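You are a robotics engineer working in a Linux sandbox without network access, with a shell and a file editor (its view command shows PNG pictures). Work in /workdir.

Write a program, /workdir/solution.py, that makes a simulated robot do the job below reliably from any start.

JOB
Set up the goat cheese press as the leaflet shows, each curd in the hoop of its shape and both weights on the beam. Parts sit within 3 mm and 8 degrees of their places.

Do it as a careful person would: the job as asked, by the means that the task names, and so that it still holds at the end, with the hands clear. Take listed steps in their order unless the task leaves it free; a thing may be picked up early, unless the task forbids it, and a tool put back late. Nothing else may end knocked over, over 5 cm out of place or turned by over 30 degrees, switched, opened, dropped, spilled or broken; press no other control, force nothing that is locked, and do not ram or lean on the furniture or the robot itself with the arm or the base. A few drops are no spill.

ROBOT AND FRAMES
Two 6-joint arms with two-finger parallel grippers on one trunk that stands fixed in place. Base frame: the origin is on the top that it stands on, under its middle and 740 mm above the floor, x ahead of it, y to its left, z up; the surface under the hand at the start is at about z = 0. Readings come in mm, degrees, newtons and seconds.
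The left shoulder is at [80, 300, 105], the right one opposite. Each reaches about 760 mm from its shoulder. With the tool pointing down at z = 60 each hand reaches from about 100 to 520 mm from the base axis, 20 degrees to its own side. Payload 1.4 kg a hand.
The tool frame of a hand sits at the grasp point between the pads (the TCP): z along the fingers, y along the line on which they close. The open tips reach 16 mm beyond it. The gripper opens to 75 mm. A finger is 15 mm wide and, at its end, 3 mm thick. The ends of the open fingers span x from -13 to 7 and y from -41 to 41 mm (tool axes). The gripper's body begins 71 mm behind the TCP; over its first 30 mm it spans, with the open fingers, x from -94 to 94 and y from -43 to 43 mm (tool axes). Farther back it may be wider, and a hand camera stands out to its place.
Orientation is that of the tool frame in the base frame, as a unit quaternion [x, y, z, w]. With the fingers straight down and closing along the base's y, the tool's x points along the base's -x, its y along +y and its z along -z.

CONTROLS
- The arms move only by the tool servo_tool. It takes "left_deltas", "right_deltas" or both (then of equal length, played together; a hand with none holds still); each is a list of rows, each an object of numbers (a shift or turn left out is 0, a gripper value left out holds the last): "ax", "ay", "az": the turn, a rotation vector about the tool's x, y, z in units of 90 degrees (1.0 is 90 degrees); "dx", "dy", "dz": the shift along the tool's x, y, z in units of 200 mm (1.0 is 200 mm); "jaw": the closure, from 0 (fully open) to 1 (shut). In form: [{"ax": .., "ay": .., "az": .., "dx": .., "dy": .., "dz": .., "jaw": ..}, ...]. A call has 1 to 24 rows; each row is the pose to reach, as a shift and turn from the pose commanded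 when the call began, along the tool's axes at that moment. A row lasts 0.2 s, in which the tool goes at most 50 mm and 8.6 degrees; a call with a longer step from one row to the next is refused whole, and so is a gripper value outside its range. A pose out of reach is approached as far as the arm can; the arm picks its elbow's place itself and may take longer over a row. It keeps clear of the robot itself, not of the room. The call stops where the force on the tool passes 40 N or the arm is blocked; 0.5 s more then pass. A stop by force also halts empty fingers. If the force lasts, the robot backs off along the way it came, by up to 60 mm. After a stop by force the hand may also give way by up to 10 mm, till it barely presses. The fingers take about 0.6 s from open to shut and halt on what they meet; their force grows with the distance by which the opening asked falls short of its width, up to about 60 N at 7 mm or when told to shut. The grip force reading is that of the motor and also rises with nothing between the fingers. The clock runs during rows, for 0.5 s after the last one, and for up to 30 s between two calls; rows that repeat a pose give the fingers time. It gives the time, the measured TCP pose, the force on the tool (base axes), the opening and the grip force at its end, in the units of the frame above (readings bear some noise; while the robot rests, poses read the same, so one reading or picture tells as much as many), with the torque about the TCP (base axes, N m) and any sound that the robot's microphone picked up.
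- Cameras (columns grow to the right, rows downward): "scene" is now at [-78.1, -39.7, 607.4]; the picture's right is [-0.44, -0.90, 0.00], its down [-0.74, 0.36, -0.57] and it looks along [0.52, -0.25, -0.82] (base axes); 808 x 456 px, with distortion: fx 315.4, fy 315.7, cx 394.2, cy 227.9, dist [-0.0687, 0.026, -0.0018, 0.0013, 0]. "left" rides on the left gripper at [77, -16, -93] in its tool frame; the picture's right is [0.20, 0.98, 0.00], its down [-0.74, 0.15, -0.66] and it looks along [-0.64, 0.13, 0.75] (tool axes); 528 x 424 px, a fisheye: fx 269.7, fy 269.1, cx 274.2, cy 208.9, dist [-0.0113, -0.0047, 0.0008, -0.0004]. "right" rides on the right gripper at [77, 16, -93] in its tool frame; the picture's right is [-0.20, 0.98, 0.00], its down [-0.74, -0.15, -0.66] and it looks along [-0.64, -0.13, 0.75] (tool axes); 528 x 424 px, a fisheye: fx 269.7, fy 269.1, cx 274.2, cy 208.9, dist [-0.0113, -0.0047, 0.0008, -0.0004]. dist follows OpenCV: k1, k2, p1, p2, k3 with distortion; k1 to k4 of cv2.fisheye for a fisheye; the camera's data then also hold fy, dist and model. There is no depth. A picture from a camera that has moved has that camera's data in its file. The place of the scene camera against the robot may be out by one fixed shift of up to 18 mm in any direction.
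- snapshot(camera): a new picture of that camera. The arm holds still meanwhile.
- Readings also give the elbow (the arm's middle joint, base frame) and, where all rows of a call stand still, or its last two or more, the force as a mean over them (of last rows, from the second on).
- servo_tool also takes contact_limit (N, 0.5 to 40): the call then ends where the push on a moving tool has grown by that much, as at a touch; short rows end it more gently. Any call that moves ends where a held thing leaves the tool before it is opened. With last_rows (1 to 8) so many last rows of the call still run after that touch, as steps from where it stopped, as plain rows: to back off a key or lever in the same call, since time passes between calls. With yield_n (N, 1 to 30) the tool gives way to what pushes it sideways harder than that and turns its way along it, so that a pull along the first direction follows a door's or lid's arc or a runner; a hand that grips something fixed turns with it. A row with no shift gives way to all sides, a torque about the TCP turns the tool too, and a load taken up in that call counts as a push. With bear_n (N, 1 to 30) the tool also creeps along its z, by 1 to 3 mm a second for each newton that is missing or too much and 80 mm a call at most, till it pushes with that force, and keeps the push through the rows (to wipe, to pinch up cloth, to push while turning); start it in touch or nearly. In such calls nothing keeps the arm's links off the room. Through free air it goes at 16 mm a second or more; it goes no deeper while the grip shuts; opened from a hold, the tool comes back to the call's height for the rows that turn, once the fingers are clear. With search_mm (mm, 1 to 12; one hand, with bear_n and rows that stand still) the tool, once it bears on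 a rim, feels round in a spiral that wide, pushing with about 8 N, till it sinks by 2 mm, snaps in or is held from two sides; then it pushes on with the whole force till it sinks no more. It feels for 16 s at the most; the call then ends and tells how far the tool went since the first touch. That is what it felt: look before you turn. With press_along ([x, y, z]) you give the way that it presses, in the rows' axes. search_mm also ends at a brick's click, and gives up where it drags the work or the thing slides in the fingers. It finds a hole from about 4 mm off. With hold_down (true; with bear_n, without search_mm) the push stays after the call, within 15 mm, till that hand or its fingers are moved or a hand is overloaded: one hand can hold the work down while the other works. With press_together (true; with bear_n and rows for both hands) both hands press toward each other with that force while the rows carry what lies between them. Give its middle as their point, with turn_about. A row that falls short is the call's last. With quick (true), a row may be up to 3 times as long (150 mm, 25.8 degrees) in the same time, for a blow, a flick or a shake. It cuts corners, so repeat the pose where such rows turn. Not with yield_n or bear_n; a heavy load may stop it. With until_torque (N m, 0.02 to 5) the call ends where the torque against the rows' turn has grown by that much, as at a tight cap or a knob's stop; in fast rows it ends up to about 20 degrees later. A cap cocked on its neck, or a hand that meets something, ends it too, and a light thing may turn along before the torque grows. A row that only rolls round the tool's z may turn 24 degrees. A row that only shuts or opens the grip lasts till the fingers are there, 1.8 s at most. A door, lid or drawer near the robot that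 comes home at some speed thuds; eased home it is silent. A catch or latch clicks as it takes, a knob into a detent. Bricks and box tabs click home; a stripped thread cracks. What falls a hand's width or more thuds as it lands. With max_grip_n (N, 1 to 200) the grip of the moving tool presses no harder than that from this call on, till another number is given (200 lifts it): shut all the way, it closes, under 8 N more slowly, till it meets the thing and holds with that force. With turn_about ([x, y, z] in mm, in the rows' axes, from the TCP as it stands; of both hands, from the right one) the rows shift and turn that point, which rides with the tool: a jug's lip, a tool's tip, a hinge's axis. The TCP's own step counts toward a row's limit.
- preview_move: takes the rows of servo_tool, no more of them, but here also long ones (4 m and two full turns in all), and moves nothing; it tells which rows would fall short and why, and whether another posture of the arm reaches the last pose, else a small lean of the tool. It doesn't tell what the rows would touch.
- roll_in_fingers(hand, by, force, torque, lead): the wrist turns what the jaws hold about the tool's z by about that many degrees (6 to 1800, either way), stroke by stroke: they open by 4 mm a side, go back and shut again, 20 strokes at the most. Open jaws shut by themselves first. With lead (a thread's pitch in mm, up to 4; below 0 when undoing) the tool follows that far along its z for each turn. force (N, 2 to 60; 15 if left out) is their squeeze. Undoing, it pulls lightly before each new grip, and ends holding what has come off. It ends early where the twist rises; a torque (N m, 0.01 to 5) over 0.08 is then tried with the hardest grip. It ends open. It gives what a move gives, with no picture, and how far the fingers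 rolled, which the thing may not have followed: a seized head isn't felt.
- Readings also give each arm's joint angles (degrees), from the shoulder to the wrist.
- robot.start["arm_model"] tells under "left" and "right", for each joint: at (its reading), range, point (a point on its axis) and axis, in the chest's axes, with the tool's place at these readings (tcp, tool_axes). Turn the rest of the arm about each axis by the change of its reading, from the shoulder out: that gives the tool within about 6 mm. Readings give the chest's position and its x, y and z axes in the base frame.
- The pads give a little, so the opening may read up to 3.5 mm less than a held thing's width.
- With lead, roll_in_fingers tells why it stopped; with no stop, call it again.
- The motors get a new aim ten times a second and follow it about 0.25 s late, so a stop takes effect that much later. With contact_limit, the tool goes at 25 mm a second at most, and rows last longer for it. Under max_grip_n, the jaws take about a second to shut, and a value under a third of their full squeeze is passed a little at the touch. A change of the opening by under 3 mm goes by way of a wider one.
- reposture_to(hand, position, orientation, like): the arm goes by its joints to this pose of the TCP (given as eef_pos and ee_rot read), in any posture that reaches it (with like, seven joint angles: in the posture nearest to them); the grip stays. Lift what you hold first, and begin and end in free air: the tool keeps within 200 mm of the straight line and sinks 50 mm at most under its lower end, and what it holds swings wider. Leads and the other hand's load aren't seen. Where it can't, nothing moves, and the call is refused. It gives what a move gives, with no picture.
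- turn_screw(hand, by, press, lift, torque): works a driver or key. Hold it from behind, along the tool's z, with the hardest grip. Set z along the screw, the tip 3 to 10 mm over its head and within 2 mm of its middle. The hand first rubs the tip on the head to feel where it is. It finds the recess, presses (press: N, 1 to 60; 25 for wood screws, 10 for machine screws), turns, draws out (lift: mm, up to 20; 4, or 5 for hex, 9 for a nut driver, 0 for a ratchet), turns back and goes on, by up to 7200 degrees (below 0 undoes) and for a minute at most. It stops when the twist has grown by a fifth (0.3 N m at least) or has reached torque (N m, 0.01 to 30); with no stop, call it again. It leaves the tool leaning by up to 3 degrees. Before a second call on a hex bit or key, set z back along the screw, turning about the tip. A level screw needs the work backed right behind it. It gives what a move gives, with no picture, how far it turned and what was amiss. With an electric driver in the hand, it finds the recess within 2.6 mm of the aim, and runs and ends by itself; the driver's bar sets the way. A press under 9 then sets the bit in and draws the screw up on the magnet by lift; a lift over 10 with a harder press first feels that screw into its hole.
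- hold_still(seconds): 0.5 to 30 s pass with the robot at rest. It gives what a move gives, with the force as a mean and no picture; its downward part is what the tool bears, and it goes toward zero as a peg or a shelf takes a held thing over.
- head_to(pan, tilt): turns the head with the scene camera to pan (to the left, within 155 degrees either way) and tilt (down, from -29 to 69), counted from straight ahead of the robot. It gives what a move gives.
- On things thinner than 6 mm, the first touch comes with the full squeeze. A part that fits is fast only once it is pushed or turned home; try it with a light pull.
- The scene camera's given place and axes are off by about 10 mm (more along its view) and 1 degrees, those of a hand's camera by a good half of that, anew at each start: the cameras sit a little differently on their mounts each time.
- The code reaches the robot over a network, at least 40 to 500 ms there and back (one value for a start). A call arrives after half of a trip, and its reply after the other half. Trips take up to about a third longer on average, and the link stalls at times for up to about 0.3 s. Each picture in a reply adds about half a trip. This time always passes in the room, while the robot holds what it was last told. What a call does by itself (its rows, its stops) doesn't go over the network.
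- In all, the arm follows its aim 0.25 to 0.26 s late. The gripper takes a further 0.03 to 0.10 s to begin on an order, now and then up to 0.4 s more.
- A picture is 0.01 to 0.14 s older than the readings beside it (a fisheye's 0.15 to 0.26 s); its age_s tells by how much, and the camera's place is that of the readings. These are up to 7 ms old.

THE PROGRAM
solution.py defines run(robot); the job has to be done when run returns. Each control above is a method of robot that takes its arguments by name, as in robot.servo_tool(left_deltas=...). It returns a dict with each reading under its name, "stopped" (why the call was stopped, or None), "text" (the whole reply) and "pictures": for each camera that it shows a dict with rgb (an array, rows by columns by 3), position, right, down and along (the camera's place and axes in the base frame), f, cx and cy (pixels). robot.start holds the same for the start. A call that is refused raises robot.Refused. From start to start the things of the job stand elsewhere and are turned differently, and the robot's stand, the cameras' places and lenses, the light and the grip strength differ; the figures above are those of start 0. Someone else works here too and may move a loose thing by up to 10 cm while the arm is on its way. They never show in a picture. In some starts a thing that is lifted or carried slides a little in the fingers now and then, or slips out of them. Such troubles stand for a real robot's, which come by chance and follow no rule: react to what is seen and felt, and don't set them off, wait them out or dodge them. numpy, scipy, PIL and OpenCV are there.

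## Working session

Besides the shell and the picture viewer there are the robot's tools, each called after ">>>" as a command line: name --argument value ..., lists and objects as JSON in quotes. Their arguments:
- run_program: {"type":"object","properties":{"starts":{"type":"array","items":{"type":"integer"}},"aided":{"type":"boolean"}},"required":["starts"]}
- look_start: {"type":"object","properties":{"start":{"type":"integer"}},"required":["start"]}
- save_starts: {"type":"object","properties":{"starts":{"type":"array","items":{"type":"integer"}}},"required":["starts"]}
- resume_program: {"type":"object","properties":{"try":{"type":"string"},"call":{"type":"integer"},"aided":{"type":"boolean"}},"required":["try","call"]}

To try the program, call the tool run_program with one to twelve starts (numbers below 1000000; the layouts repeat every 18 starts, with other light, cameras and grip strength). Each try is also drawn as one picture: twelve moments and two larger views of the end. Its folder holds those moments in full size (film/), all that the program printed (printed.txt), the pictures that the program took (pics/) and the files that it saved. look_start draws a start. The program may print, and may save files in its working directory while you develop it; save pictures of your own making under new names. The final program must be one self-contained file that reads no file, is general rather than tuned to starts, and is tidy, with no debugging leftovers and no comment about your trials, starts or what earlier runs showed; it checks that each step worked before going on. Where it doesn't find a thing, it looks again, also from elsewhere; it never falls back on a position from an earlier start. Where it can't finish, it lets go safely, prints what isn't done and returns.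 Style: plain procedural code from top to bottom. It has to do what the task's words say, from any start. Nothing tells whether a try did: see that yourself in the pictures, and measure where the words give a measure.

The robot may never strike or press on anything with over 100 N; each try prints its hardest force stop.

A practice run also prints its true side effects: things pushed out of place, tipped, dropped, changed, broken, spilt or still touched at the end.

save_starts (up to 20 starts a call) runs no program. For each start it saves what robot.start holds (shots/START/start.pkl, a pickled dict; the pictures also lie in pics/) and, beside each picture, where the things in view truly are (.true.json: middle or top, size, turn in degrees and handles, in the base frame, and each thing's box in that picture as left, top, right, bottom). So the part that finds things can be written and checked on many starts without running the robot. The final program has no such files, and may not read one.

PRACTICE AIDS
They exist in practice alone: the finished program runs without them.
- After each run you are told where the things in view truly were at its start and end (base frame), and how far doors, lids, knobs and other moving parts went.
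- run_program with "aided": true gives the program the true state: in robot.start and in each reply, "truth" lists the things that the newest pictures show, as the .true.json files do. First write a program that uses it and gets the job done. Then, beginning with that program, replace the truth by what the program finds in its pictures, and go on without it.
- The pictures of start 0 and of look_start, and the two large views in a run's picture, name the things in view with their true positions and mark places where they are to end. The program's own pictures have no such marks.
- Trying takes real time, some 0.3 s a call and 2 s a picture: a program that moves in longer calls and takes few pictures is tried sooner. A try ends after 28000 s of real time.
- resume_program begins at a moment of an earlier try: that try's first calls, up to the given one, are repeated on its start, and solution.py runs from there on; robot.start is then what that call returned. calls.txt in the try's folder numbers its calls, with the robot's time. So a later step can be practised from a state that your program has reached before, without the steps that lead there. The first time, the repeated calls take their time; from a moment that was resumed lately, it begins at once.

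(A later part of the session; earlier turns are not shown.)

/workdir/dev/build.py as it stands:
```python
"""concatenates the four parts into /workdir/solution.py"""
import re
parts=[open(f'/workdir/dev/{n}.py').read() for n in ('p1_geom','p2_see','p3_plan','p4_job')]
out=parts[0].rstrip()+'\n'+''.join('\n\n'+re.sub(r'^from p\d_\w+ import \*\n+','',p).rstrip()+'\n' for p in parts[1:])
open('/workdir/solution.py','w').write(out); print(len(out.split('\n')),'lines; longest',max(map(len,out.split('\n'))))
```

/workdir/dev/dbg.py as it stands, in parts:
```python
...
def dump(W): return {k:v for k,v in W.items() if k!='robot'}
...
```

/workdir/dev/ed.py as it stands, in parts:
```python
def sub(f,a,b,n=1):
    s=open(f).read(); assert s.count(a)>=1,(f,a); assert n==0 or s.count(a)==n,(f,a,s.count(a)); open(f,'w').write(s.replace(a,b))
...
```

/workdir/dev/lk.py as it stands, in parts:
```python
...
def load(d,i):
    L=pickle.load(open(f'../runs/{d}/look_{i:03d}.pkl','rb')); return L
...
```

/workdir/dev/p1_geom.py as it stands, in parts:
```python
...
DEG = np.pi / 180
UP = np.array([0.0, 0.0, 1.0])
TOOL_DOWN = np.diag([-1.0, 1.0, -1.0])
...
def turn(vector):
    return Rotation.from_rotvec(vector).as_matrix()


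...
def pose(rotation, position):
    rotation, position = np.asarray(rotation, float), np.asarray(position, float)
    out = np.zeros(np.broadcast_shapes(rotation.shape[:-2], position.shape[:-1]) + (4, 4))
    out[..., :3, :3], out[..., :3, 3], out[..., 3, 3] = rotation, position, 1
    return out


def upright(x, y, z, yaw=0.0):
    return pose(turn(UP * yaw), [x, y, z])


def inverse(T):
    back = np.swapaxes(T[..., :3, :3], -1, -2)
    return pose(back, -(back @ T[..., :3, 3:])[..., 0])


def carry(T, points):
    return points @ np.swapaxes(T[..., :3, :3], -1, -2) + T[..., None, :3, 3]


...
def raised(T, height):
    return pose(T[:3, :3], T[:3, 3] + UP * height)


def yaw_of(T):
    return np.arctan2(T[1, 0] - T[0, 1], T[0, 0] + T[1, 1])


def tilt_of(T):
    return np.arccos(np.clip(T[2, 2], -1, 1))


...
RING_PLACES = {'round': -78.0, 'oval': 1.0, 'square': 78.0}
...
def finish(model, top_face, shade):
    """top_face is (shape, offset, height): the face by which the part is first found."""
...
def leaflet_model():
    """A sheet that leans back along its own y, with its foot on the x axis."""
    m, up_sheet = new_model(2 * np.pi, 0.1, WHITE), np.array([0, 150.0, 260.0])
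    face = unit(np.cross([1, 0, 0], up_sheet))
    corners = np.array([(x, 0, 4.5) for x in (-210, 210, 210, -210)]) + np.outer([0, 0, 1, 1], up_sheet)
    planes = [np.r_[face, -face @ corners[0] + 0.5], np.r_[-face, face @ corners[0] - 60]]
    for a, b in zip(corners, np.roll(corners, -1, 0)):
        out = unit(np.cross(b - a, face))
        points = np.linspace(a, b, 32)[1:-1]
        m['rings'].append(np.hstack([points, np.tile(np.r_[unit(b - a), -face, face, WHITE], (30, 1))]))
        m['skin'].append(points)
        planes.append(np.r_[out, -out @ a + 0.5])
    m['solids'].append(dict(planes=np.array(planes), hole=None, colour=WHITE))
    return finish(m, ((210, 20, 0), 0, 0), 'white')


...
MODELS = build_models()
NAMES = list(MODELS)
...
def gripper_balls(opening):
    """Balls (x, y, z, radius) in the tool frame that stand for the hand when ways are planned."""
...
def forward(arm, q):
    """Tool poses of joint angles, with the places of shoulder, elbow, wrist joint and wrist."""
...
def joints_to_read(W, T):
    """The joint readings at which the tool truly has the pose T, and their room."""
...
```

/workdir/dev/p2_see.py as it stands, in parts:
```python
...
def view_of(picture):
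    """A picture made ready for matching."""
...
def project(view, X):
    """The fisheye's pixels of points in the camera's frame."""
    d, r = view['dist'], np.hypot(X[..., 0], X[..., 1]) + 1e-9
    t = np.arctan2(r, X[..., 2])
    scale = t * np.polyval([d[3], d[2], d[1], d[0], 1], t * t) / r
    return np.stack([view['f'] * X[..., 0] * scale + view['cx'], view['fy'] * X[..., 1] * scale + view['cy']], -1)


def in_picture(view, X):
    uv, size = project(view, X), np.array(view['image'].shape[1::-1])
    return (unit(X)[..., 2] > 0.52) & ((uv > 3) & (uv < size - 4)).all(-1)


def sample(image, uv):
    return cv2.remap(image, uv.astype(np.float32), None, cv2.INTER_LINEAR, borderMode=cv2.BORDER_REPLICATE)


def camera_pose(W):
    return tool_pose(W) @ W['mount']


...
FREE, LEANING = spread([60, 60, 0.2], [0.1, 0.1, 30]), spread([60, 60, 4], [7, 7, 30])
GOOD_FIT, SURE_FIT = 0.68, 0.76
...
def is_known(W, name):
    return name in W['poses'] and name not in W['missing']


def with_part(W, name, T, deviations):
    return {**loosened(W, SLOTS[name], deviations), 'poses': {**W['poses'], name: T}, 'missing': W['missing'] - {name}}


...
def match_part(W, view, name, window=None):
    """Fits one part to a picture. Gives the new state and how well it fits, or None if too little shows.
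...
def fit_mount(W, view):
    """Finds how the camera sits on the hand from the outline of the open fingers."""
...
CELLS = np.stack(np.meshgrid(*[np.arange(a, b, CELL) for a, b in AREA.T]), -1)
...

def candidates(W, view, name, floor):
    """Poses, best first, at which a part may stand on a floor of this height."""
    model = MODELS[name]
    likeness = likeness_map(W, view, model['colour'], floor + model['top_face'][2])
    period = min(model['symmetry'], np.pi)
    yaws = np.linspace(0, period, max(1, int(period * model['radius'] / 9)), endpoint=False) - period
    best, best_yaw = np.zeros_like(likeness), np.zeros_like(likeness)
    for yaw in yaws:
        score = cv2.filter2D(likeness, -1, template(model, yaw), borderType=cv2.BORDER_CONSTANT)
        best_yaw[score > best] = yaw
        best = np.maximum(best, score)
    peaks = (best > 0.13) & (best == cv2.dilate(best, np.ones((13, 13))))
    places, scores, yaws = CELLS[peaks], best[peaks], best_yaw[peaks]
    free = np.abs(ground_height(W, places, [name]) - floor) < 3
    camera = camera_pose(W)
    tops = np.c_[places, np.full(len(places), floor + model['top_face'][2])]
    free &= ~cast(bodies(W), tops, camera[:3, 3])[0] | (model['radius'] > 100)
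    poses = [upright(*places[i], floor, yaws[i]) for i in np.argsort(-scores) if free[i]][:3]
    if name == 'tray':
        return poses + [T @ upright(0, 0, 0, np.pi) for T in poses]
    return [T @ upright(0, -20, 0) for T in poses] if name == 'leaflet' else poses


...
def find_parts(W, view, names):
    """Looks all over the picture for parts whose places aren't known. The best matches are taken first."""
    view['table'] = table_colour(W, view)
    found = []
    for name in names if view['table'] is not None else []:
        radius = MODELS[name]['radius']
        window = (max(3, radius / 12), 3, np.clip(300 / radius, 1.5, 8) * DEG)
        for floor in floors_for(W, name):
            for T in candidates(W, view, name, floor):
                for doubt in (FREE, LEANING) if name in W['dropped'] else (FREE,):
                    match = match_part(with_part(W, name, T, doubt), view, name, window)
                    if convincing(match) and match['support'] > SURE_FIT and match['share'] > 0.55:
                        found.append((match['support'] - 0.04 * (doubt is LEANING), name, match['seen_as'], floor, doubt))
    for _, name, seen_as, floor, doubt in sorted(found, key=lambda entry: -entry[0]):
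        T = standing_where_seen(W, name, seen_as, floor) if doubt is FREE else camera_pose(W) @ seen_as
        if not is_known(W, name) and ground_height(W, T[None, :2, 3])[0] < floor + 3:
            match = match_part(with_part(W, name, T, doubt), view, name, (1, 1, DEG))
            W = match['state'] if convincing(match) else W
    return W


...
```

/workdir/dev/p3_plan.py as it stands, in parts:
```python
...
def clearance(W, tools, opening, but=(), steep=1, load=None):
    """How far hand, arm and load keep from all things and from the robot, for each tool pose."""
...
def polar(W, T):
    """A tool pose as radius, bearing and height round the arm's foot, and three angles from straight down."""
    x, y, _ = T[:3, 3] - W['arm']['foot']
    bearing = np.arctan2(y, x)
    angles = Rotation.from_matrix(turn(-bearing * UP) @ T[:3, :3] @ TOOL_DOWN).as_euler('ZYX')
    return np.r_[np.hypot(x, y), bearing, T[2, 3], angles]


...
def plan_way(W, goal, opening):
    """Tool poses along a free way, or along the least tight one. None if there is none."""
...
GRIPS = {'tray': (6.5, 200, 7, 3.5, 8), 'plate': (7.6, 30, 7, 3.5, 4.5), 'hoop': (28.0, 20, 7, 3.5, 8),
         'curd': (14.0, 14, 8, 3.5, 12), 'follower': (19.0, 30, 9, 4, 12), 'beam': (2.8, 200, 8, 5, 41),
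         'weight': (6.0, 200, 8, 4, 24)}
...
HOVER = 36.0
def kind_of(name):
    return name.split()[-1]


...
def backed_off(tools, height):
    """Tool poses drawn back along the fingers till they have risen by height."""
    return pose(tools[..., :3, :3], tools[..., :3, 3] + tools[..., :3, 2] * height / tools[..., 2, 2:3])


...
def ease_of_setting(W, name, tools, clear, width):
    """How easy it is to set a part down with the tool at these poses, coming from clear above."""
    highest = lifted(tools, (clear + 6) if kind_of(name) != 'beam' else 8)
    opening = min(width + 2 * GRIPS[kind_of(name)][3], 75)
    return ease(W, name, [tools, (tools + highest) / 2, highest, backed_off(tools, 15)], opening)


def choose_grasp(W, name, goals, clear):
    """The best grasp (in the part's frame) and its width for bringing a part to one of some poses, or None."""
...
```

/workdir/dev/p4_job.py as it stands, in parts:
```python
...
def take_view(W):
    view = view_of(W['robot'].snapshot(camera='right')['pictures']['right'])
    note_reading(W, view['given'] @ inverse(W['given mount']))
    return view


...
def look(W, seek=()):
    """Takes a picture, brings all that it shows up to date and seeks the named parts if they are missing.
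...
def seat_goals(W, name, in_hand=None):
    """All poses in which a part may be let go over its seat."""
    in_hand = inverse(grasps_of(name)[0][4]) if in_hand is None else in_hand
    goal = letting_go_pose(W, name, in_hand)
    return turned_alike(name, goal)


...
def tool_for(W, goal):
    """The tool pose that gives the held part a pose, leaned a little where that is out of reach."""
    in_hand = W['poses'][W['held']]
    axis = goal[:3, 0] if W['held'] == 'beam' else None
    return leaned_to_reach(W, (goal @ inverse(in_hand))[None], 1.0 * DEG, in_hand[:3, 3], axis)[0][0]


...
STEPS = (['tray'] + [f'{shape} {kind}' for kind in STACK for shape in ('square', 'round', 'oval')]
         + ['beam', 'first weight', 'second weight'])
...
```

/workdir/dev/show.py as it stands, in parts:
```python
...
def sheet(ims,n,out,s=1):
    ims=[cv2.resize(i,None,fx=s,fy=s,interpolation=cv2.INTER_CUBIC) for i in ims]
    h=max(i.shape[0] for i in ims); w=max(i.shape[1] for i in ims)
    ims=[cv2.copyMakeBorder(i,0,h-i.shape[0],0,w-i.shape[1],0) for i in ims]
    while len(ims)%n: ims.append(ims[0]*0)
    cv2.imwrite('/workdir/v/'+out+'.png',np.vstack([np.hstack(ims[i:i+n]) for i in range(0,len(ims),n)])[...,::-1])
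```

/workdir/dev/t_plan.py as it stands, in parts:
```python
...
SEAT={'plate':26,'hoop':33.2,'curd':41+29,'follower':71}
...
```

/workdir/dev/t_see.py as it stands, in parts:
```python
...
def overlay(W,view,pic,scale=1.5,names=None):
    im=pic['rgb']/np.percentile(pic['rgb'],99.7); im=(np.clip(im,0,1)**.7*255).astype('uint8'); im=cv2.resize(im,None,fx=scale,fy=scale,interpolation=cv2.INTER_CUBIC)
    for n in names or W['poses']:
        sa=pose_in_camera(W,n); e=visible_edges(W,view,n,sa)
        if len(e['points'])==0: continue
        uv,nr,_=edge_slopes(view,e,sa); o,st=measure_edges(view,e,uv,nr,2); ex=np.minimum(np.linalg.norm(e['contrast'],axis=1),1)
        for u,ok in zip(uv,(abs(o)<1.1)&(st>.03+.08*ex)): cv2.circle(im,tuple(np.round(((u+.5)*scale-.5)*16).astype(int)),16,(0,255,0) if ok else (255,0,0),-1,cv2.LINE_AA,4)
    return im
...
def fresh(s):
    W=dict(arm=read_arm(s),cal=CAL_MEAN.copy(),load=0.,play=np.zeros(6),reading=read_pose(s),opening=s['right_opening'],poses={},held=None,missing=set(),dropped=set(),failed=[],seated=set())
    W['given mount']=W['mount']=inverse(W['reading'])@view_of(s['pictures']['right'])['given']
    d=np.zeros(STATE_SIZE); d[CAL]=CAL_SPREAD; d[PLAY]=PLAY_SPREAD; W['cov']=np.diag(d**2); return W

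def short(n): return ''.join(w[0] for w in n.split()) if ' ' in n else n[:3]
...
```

```bash
cd /workdir/dev; cat > t_replay.py <<'E'
from t_plan import *
import p4_job as J
from PIL import Image
def pic(f):
    p=json.load(open(f)); p['rgb']=np.array(Image.open(f[:-4]+'png').convert('RGB')); return p
fs=sorted(glob.glob('../runs/015_start32/pics/*_right.json'))
s=pickle.load(open('../shots/32/start.pkl','rb')); W=fresh(s); W['tray votes']=0.
class R:
    def snapshot(s,camera): return {'pictures':{'right':pic(s.f)}}
W['robot']=R(); W['robot'].f=fs[1]; W['mount'],sup=fit_mount(W,J.take_view(W)); print(sup)
for f in fs[2:6]:
    W['robot'].f=f; print(f[-14:],len(J.look(W,NAMES)),[n for n in NAMES if not is_known(W,n)])
print(W['cal'][:6]/DEG,W['cal'][10:13])
for n in ('base','first weight','second weight','leaflet'): print(n,W['poses'][n][:3,3].round(1),yaw_of(W['poses'][n])/DEG)
pickle.dump({k:v for k,v in W.items() if k!='robot'},open('w32.pkl','wb'))
E
OMP_NUM_THREADS=1 python3 t_replay.py
```

```text
0.9880952380952381
006_right.json 7 ['base', 'board', 'round plate', 'round hoop', 'round curd', 'round follower', 'oval plate', 'oval hoop', 'oval curd', 'square hoop', 'square curd', 'square follower']
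009_right.json 8 ['base', 'board', 'round plate', 'round hoop', 'round curd', 'oval plate', 'oval curd', 'square hoop', 'square curd']
012_right.json 10 ['board', 'round hoop', 'round curd', 'oval plate', 'oval curd', 'square hoop', 'square curd']
015_right.json 8 ['board', 'round hoop', 'round curd', 'oval plate', 'oval curd', 'square hoop', 'square curd']
[-0.04155261 -0.52164568 -0.60706665 -3.26525411 -0.7922814  -0.60303575] [-2.92320627 -3.18830724  3.85221822]
base [ 295.6 -295.2   -0. ] -88.00258122293083
first weight [536.5  71.5  -0. ] -5.500253214808371
second weight [ 553.1 -388.6    0. ] 1.2368370386953054
leaflet [680.4 159.4   0. ] -142.2421501010318
```

```bash
cd /workdir/dev; cat >> t_replay.py <<'E'
ims=[]
for f in fs[2:6]:
    p=pic(f); v=view_of(p); V={**W,'reading':v['given']@inverse(W['given mount'])}
    ims.append(overlay(V,v,p,1.2,['leaflet']))
sheet(ims,2,'a')
E
OMP_NUM_THREADS=1 python3 t_replay.py >/dev/null; python3 - <<'E'
import glob,pickle,numpy as np
from p2_see import *
for d in sorted(glob.glob('../runs/01[123]_start*')):
    fs=sorted(glob.glob(d+'/look_*.pkl')); out=''
    for f in (fs[min(7,len(fs)-1)],fs[-1]):
        W=pickle.load(open(f,'rb'))['post']
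        out+=f" {W['poses']['leaflet'][:2,3].round()} {yaw_of(W['poses']['leaflet'])/DEG:.0f}" if 'leaflet' in W['poses'] else ' none'
    tr=[t for f in fs[:12] for t in pickle.load(open(f,'rb'))['truth'] if 'leaf' in t['name']]
    print(d,out,tr[0]['centre'] if tr else '',tr[0]['yaw'] if tr else '',tr[0].get('size') if tr else '')
E
```

```text
../runs/011_start0  [ 598. -139.] -91 [ 601. -141.] -91   
../runs/011_start3  [ 554. -115.] -93 [ 553. -113.] -93   
../runs/011_start5  [539. -61.] -91 [540. -60.] -91   
../runs/011_start6  [561. -17.] -93 [562. -19.] -93   
../runs/011_start7  [771.  30.] -87 [772.  28.] -87 [661.0, -36.0, 133.0] -93.0 [420.0, 193.0, 265.0]
../runs/011_start8  none none   
../runs/012_start0  [ 605. -146.] -91 [ 602. -149.] -90   
../runs/012_start3  [ 543. -110.] -91 [ 545. -113.] -92   
../runs/012_start5  [539. -61.] -90 [538. -62.] -91   
../runs/012_start6  none none   
../runs/012_start7  none none [661.0, -36.0, 133.0] -93.0 [420.0, 193.0, 265.0]
../runs/012_start8  none none   
../runs/013_start19  [570. -54.] -98 [570. -53.] -98 [648.0, -56.0, 133.0] -98.0 [420.0, 193.0, 265.0]
../runs/013_start27  [ 530. -130.] -88 [ 531. -130.] -89   
../runs/013_start28  none none   
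../runs/013_start29  [558. -48.] -93 [558. -48.] -92   
../runs/013_start30  none none   
../runs/013_start31  none none   
```

View /workdir/v/a.png

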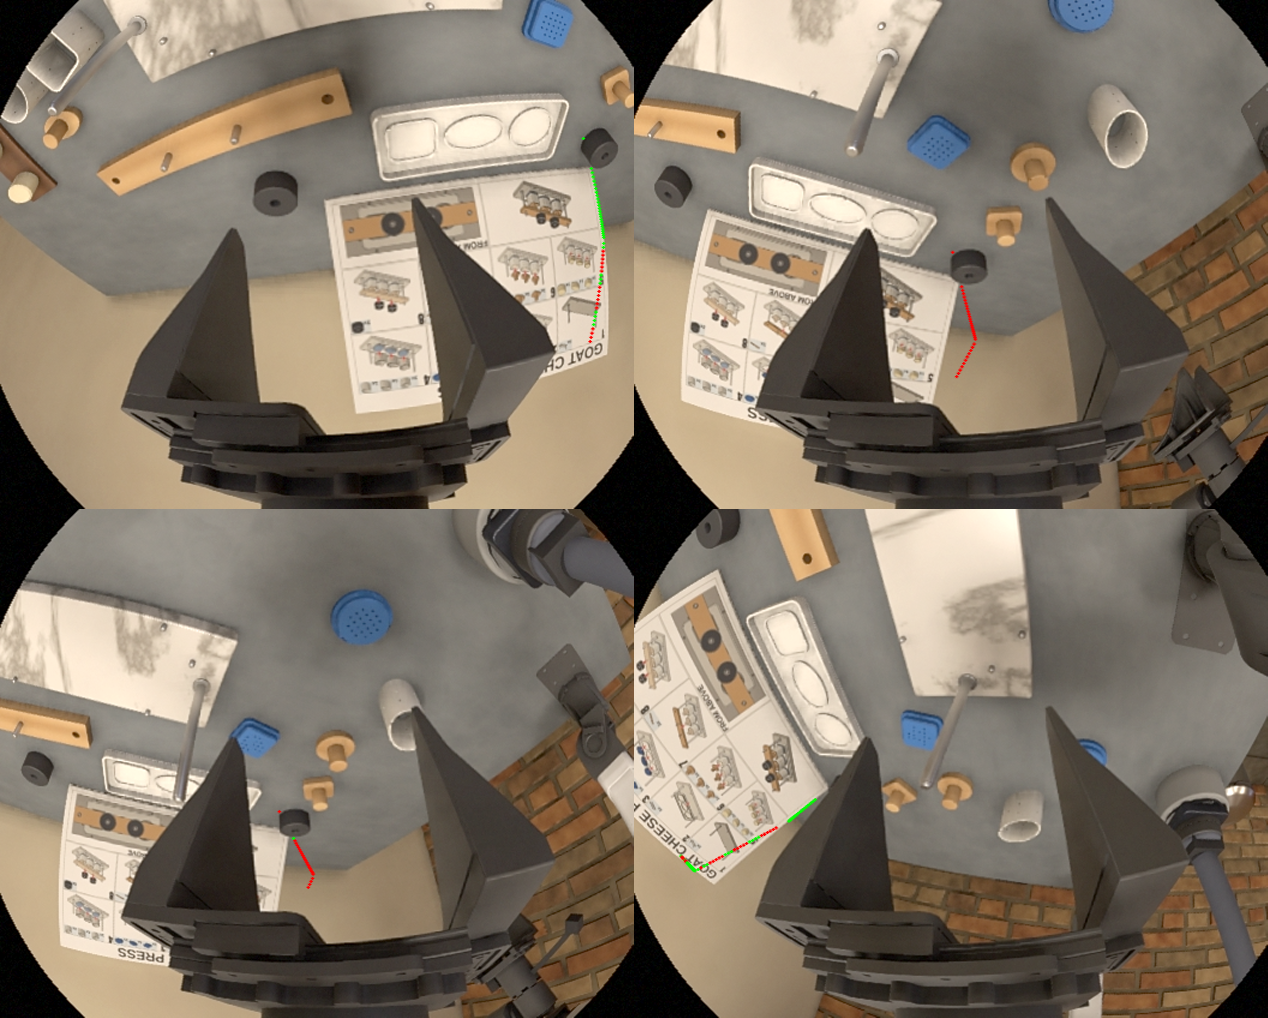

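```bash
cd /workdir/dev; cat ed.py
python3 - <<'E'
from ed import *
sub('p2_see.py','''def candidates(W, view, name, floor):
    """Poses, best first, at which a part may stand on a floor of this height."""
    model = MODELS[name]
''','''def leaflet_candidates(W, view):
    """Poses, best first, at which the leaflet may face the robot: there its margin outshines what lies round it."""
    points, tangents, _, face, _ = np.split(MODELS['leaflet']['rings'][1::3], 5, axis=1)
    sides = points + np.cross(tangents, face) * np.array([-5, 6])[:, None, None]
    places, to_camera = CELLS[::3, ::3].reshape(-1, 2), inverse(camera_pose(W))
    places = places[(places[:, 0] > 400) & (np.abs(places[:, 1]) < 400)]
    brightness, best = view['soft'].mean(2), []
    for yaw in np.arange(-130, -49, 2.5) * DEG:
        X = carry(to_camera @ pose(turn(UP * yaw), np.c_[places, 0 * places[:, 0]]), sides.reshape(-1, 3))
        inside, outside = np.split(sample(brightness, project(view, X)), 2, axis=1)
        scores = (np.clip(inside - outside, -0.1, 0.3) * in_picture(view, X[:, len(points):])).mean(1)
        best.append((scores.max(), upright(*places[scores.argmax()], 0, yaw)))
    return [T for _, T in sorted(best, key=lambda entry: -entry[0])[:3]]


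def candidates(W, view, name, floor):
    """Poses, best first, at which a part may stand on a floor of this height."""
    if name == 'leaflet':
        return leaflet_candidates(W, view)
    model = MODELS[name]
''')
sub('p2_see.py','''    if name == 'tray':
        return poses + [T @ upright(0, 0, 0, np.pi) for T in poses]
    return [T @ upright(0, -20, 0) for T in poses] if name == 'leaflet' else poses
''','''    return poses + [T @ upright(0, 0, 0, np.pi) for T in poses if name == 'tray']
''')
E
cat > t_leaf.py <<'E'
from t_plan import *
import p4_job as J
ims=[]
for d in sorted(glob.glob(sys.argv[1])):
    fs=sorted(glob.glob(d+'/look_*.pkl')); out=d[8:]
    for f in fs[:3]:
        L=pickle.load(open(f,'rb')); W=L['post']; W['poses'].pop('leaflet',None); v=view_of(L['pic']); t0=time.time()
        cs=leaflet_candidates(W,v); t1=time.time()-t0; best=None
        for T in cs:
            m=match_part(with_part(W,'leaflet',T,FREE),v,'leaflet',(8,6,2*DEG))
            if m and (best is None or m['support']>best['support']): best=m
        if best:
            P=best['state']['poses']['leaflet']; out+=f" | {cs[0][:2,3].round()} {P[:2,3].round()} {yaw_of(P)/DEG:.0f} s{best['support']:.2f} sh{best['share']:.2f}"
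            if f==fs[0]: ims.append(overlay(best['state'],v,L['pic'],0.9,['leaflet']))
    print(out,f'{t1:.1f}s',flush=True)
sheet(ims[:9],3,'a')
E
OMP_NUM_THREADS=1 python3 t_leaf.py '../runs/01[23]_start*'
```

```text
def sub(f,a,b,n=1):
    s=open(f).read(); assert s.count(a)>=1,(f,a); assert n==0 or s.count(a)==n,(f,a,s.count(a)); open(f,'w').write(s.replace(a,b))
def between(f,a,b,new):
    s=open(f).read(); i=s.index(a); j=s.index(b,i+1) if b else len(s); open(f,'w').write(s[:i]+new+s[j:])
012_start0 | [ 610. -160.] [ 613. -161.] -99 s1.00 sh0.57 | [ 610. -145.] [ 610. -142.] -89 s1.00 sh0.53 | [ 595. -138.] [ 603. -138.] -89 s1.00 sh0.37 1.2s
012_start3 | [ 542. -108.] [ 542. -106.] -89 s1.00 sh0.64 | [ 542. -108.] [ 543. -110.] -91 s1.00 sh0.64 | [ 542. -108.] [ 543. -110.] -91 s1.00 sh0.53 1.3s
012_start5 | [542. -55.] [536. -57.] -89 s0.97 sh0.56 | [535. -62.] [539. -61.] -90 s1.00 sh0.60 | [542. -62.] [540. -61.] -90 s1.00 sh0.46 1.4s
012_start6 | [ 550. -205.] [572. -17.] -95 s1.00 sh0.47 | [558. -10.] [557.  -5.] -92 s1.00 sh0.62 | [558. -10.] [557.  -8.] -92 s1.00 sh0.42 1.2s
012_start7 | [ 408. -295.] [ 488. -138.] -125 s0.18 sh0.53 | [550.  -2.] [548.  -2.] -88 s1.00 sh0.47 | [550. -10.] [551.  -6.] -88 s1.00 sh0.29 1.2s
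012_start8 | [580. -48.] [573. -48.] -88 s0.96 sh0.39 | [572. -48.] [571. -50.] -88 s1.00 sh0.51 | [580. -48.] [572. -49.] -88 s1.00 sh0.36 1.3s
013_start19 | [565. -48.] [566. -52.] -99 s1.00 sh0.73 | [565. -62.] [568. -58.] -99 s1.00 sh0.65 | [572. -62.] [568. -58.] -98 s1.00 sh0.48 1.2s
013_start27 | [ 528. -122.] [ 528. -128.] -88 s1.00 sh0.57 | [ 535. -138.] [ 531. -135.] -89 s1.00 sh0.66 | [ 535. -130.] [ 531. -129.] -88 s1.00 sh0.49 1.3s
013_start28 | [572. -78.] [568. -83.] -90 s1.00 sh0.53 | [572. -85.] [572. -86.] -91 s1.00 sh0.62 | [572. -85.] [575. -88.] -91 s1.00 sh0.49 1.2s
013_start29 | [558. -48.] [557. -48.] -92 s0.98 sh0.59 | [558. -48.] [558. -50.] -93 s1.00 sh0.58 | [558. -48.] [558. -50.] -92 s1.00 sh0.48 1.2s
013_start30 | [662. 178.] [661. 179.] -121 s0.50 sh0.33 | [565. -10.] [570. -10.] -87 s1.00 sh0.46 | [572. -18.] [572. -11.] -87 s1.00 sh0.29 1.3s
013_start31 | [648. -32.] [677. -31.] -91 s0.57 sh0.50 | [542. -48.] [544. -43.] -94 s1.00 sh0.55 | [542. -40.] [545. -41.] -94 s1.00 sh0.32 1.2s
```

View /workdir/v/a.png

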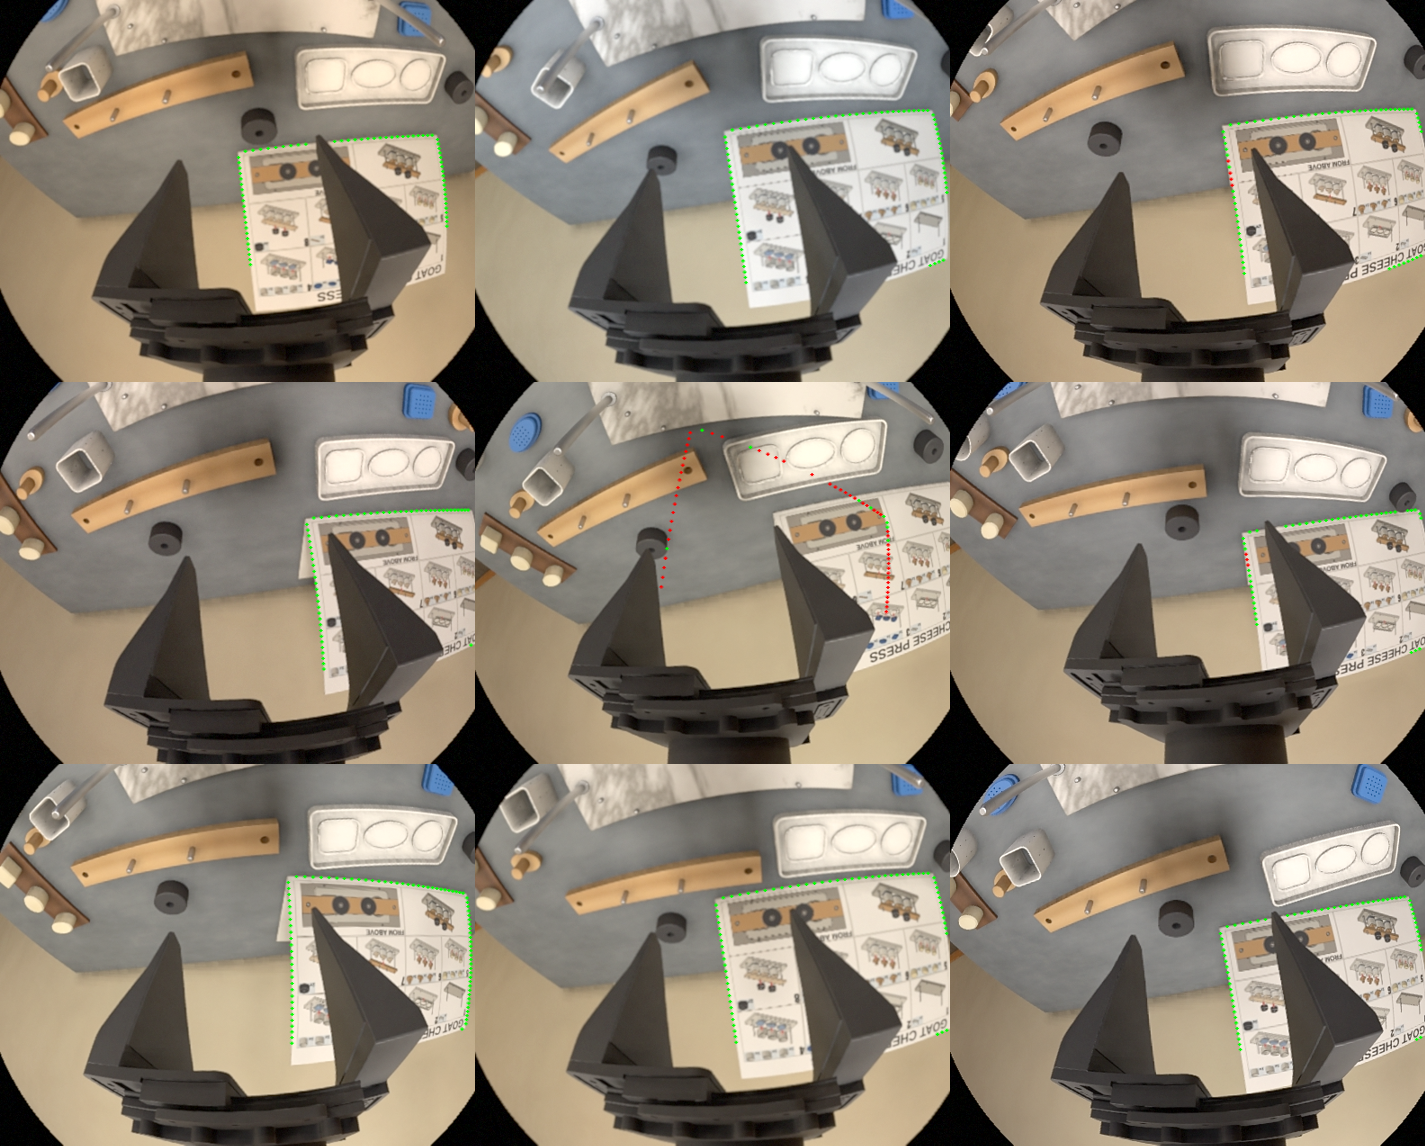

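```bash
cd /workdir/dev; python3 - <<'E'
from ed import *
sub('p2_see.py','''        window = (max(3, radius / 12), 3, np.clip(300 / radius, 1.5, 8) * DEG)
''','''        window = (max(3, radius / 12), 3, np.clip(300 / radius, 1.5, 8) * DEG)
        least_support, least_share = (0.9, 0.4) if name == 'leaflet' else (SURE_FIT, 0.55)
''')
sub('p2_see.py',"match['support'] > SURE_FIT and match['share'] > 0.55:","match['support'] > least_support and match['share'] > least_share:")
sub('p1_geom.py',"return finish(m, ((210, 20, 0), 0, 0), 'white')","return finish(m, (None, 0, 0), 'white')")
E
cat > t_leaf2.py <<'E'
from t_plan import *
import p4_job as J
for d in sorted(glob.glob(sys.argv[1])):
    fs=sorted(glob.glob(d+'/look_*.pkl')); out=d[8:]
    for f in fs[:6]:
        L=pickle.load(open(f,'rb')); W=L['post']; W['poses'].pop('leaflet',None); v=view_of(L['pic'])
        W=find_parts(W,v,['leaflet']); P=W['poses'].get('leaflet')
        out+=' | -' if P is None else f" | {P[:2,3].round()} {yaw_of(P)/DEG:.0f}"
    print(out,flush=True)
E
OMP_NUM_THREADS=1 python3 t_leaf2.py '../runs/01[123]_start*' & OMP_NUM_THREADS=1 python3 t_replay.py | tail -5; wait
```

```text
011_start0 | [ 603. -143.] -93 | [ 603. -143.] -92 | - | [ 599. -146.] -91 | - | -
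[ 0.3745586  -0.55315043 -0.61781237 -3.20537498 -0.84384862 -0.67334523] [-2.79299727 -0.79606642  4.52406444]
base [ 295.7 -290.7   -0. ] -87.46301626475626
first weight [532.1  77.6  -0. ] 2.510041565248237
second weight [ 553.1 -381.3   -0. ] 1.3953396734775065
leaflet [ 5.892e+02 -1.171e+02  1.000e-01] -88.69868610289362
011_start3 | [ 544. -107.] -90 | [ 556. -118.] -93 | [ 556. -119.] -92 | [ 557. -118.] -93 | - | -
011_start5 | [536. -57.] -89 | [539. -61.] -90 | [540. -61.] -90 | [539. -61.] -90 | - | -
011_start6 | [571. -15.] -94 | [562. -14.] -92 | [559. -15.] -93 | [558. -18.] -93 | - | -
011_start7 | - | [544.  -8.] -89 | - | - | - | -
011_start8 | - | [574. -50.] -88 | - | [574. -50.] -88 | - | -
012_start0 | [ 613. -160.] -99 | [ 610. -141.] -89 | - | [ 604. -140.] -89 | - | -
012_start3 | [ 542. -106.] -89 | [ 543. -110.] -91 | [ 543. -110.] -91 | [ 543. -109.] -91 | - | -
012_start5 | [536. -57.] -89 | [539. -61.] -90 | [540. -61.] -90 | [539. -60.] -90 | - | -
012_start6 | [572. -16.] -95 | [557.  -5.] -92 | [557.  -8.] -92 | [557.  -6.] -92 | - | -
012_start7 | - | [548.  -2.] -88 | - | [549.  -8.] -88 | - | -
012_start8 | - | [572. -50.] -88 | - | [568. -51.] -88 | - | -
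013_start19 | [566. -52.] -99 | [568. -57.] -99 | [568. -58.] -98 | [571. -54.] -99 | - | -
013_start27 | [ 528. -129.] -88 | [ 531. -135.] -89 | [ 531. -129.] -88 | - | - | -
013_start28 | [568. -83.] -90 | [572. -86.] -91 | [575. -88.] -91 | [576. -85.] -91 | - | -
013_start29 | [557. -48.] -92 | [558. -50.] -93 | [558. -50.] -92 | [558. -49.] -93 | - | -
013_start30 | - | [570. -11.] -87 | - | - | - | -
013_start31 | - | [545. -42.] -94 | - | [543. -41.] -94 | - | -
```

```bash
cd /workdir/dev; cat > t_leaf3.py <<'E'
from t_plan import *
import p4_job as J
def check(W,n):
    W['origin']=W['poses'][n]; k=kind_of(n); g=choose_grasp(W,n,J.seat_goals(W,n),GRIPS[k][4])
    if g is None: return f'{short(n)}:NONE '
    P=W['poses'][n]@g[0]; o=g[1]+2*GRIPS[k][2]
    only={**W,'poses':{'leaflet':W['poses']['leaflet']}}; b=gripper_balls(o); st=np.array([P,backed_off(P,HOVER)])
    pts=carry(st,b[:,:3]).reshape(-1,3)+[0,0,0]; m=MODELS['leaflet']['solids'][0]['planes']; loc=carry(inverse(W['poses']['leaflet']),pts); gl=((loc@m[:,:3].T+m[:,3]).max(1)-np.tile(b[:,3],2)).min()
    way=plan_way(W,backed_off(P,HOVER),o)
    V={**W,'held':n,'poses':{**W['poses'],n:inverse(g[0])},'reading':forward(W['arm'],joints_to_read(W,backed_off(P,14))[0])[0],'width':g[1],'play':np.zeros(6)}
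    goals=J.seat_goals(V,n,V['poses'][n]); e=ease_of_setting(V,n,goals@g[0],GRIPS[k][4],g[1]); w2=plan_way(V,J.tool_for(V,raised(goals[e.argmax()],GRIPS[k][4]+10)),g[1])
    return f"{short(n)}:r{polar(W,W['poses'][n])[0]:.0f},t{tilt_of(P@pose(TOOL_DOWN,np.zeros(3)))/DEG:.0f},c{clearance(W,st,o,[n],4).min():.0f},leaf{gl:.0f}{',NOGO' if way is None else ''}{',NOWAY' if w2 is None else ''} "
if __name__=='__main__':
  for d in sorted(glob.glob(sys.argv[1])):
    fs=sorted(glob.glob(d+'/look_*.pkl')); out=d[8:]+' '
    L=pickle.load(open(fs[1],'rb')); W=L['post']; W['poses'].pop('leaflet',None); W=find_parts(W,view_of(L['pic']),['leaflet']); rel=inverse(W['poses']['second weight'])@W['poses']['leaflet']; w0=W['poses']['second weight']; P0=W['poses']['leaflet']
    done=set()
    for f in sorted(glob.glob(d+'/state_*.pkl'),key=lambda f:int(f.split('_')[-1][:-4])):
        W=pickle.load(open(f,'rb')); W.setdefault('failed',[]); n=[n for n in J.STEPS if n not in W['seated']][0]
        if n in done or kind_of(n) not in('tray','beam','weight'): continue
        done.add(n); P=P0.copy(); P[:2,3]+=(W['poses']['second weight']-w0)[:2,3]; W['poses']['leaflet']=P; out+=check(W,n)
    print(out,flush=True)
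E
OMP_NUM_THREADS=1 python3 t_leaf3.py '../runs/012_start*' & OMP_NUM_THREADS=1 python3 t_leaf3.py '../runs/013_start*'; wait
cat > t_far.py <<'E'
from t_leaf3 import *
W=pickle.load(open('w32.pkl','rb')); B=W['poses']['base']
for n in J.STEPS[:-2]:
    k=kind_of(n); G=B@(upright(0,0,22) if k=='tray' else upright(0,0,111) if k=='beam' else upright(RING_PLACES[n.split()[0]],0,SEAT[k]-29*(k=='curd')))
    W['poses'][n]=G
print(check(W,'first weight'))
P=W['poses']['first weight'].copy()
for dx,dy in [(10,0),(20,0),(0,30),(0,60),(0,100),(30,60),(60,70),(-40,90),(15,-60)]:
    W['poses']['first weight']=upright(P[0,3]+dx,P[1,3]+dy,0); print(dx,dy,polar(W,W['poses']['first weight'])[0].round(),check(W,'first weight'))
E
OMP_NUM_THREADS=1 python3 t_far.py
```

```text
013_start19 tra:r449,t0,c26,leaf113 bea:r413,t0,c12,leaf81 fw:r503,t15,c26,leaf120 sw:r559,t25,c26,leaf83 
012_start0 tra:r437,t0,c18,leaf154 bea:r423,t5,c12,leaf109 fw:r533,t25,c26,leaf95 sw:r478,t10,c24,leaf34 
013_start27 tra:r434,t0,c26,leaf99 bea:r430,t0,c11,leaf73 fw:r531,t20,c18,leaf25 sw:r570,t30,c22,leaf22 
012_start3 tra:r424,t0,c22,leaf117 bea:r433,t0,c11,leaf113 fw:r529,t20,c25,leaf55 sw:r545,t25,c27,leaf81 
013_start28 tra:r458,t0,c27,leaf124 bea:r392,t0,c12,leaf118 fw:r593,t35,c23,leaf47 sw:r458,t10,c23,leaf29 
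012_start5 tra:r397,t0,c26,leaf47 bea:r383,t0,c12,leaf141 fw:r467,t15,c26,leaf120 sw:r524,t25,c18,leaf81 
013_start29 tra:r451,t0,c26,leaf117 bea:r451,t5,c12,leaf88 fw:r503,t15,c18,leaf70 sw:r568,t30,c27,leaf91 
012_start6 tra:r445,t0,c22,leaf127 bea:r394,t0,c12,leaf130 fw:r492,t15,c27,leaf166 sw:r547,t25,c27,leaf85 
013_start30 tra:r459,t0,c27,leaf124 bea:r396,t0,c12,leaf145 fw:r497,t20,c27,leaf137 sw:r545,t25,c25,leaf80 
012_start7 tra:r421,t0,c26,leaf34 bea:r410,t5,c12,leaf130 fw:r540,t25,c27,leaf56 sw:r502,t15,c26,leaf146 
013_start31 tra:r430,t0,c27,leaf106 bea:r429,t0,c12,leaf110 fw:r552,t25,c20,leaf46 sw:r513,t20,c27,leaf81 
012_start8 tra:r430,t0,c27,leaf135 bea:r408,t0,c12,leaf140 fw:r460,t10,c26,leaf43 sw:r582,t35,c25,leaf26 
fw:r605,t35,c17,leaf29 
10 0 613.0 fw:r613,t40,c22,leaf21 
20 0 620.0 fw:r620,t45,c15,leaf20 
0 30 624.0 fw:r624,t40,c19,leaf23 
0 60 644.0 fw:r644,t45,c15,leaf23 
0 100 672.0 fw:r672,t50,c3,leaf42 
30 60 666.0 fw:r666,t50,c3,leaf7 
60 70 695.0 fw:NONE 
-40 90 637.0 fw:r637,t45,c15,leaf57 
15 -60 582.0 fw:r582,t30,c17,leaf18 
```

```bash
cd /workdir/dev; awk 'length>120{print FILENAME":"FNR": "$0}' p[1-4]_*.py; cat > lint.py <<'E'
import ast,re,collections
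src=open('/workdir/solution.py').read(); tree=ast.parse(src)
loads=collections.Counter(n.id for n in ast.walk(tree) if isinstance(n,ast.Name) and isinstance(n.ctx,ast.Load))
for n in tree.body:
    names=[n.name] if isinstance(n,ast.FunctionDef) else [x.id for t in getattr(n,'targets',[]) for x in ast.walk(t) if isinstance(x,ast.Name)]
    for k in names:
        if not loads[k]: print('unused global',k)
    if isinstance(n,ast.FunctionDef):
        l={x.id for x in ast.walk(n) if isinstance(x,ast.Name) and isinstance(x.ctx,ast.Load)}
        s={x.id for x in ast.walk(n) if isinstance(x,ast.Name) and isinstance(x.ctx,ast.Store)}|{x.arg for x in ast.walk(n) if isinstance(x,ast.arg)}
        if s-l-{'_'}: print('unused in',n.name,s-l-{'_'})
for k,c in collections.Counter(re.findall(r"\[['\"]([a-z_ ]+)['\"]\]",src)).items(): pass
for k in set(re.findall(r"\b([a-z_]+)=",src)):
    if len(re.findall(r"\b"+k+r"\b",src))==1: print('once',k)
E
python3 build.py; python3 lint.py
```

```text
p2_see.py:457:                         found.append((match['support'] - 0.04 * (doubt is LEANING), name, match['seen_as'], floor, doubt))
p3_plan.py:177:     swing, tilt, distance = np.array(np.meshgrid(np.arange(-180, 180, 20), (-15, 0, 15), nearest + np.arange(0, 180, 25))).reshape(3, -1)
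p3_plan.py:218:             holds.append((0, heading + skew, round(width, 1), low, 7 * (skew != 0) + 3 * (width > 55) + 6 * (width > 65)))
p3_plan.py:246:     _, first, index = np.unique(stages[0].reshape(-1, 16).round(2) + 0.0, axis=0, return_index=True, return_inverse=True)
p3_plan.py:256:             merit *= np.where((np.linalg.norm(off[:, :3], axis=1) < 20) & (np.linalg.norm(off[:, 3:], axis=1) < 18 * DEG), 0.6, 1)
p4_job.py:98:         paces = np.clip(gaps * (1.1 if W['held'] else 1.6), 12, 26 if W['held'] else 34) / (1 + 1.5 * np.minimum(bends, 1))
p4_job.py:188:     return leaned_to_reach(W, from_polar(W, np.array([[radius, bearing * DEG, height, heading * DEG, 0, 0]])), 5 * DEG)[0][0]
p4_job.py:261:     holder = W['poses']['tray'] @ ring if kind == 'plate' else W['poses'][shape + (' plate' if kind == 'hoop' else ' hoop')]
p4_job.py:303:     table = from_polar(W, np.array([(r, a * DEG, 0, 0, 0, 0) for r in range(170, 440, 30) for a in range(-72, 66, 6)]))[:, :3, 3]
p4_job.py:308:     gaps = np.minimum(gaps_to_things(W, skin, np.zeros(len(skin)), [name], 9), np.hypot(*(skin - W['arm']['foot']).T[:2]) - 70)
1763 lines; longest 137
unused in joints_to_read {'room'}
unused in sight_noise {'model'}
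unused global run
once left_deltas
once right_deltas
once return_index
once interpolation
once endpoint
once max_grip_n
once return_counts
once return_inverse
```

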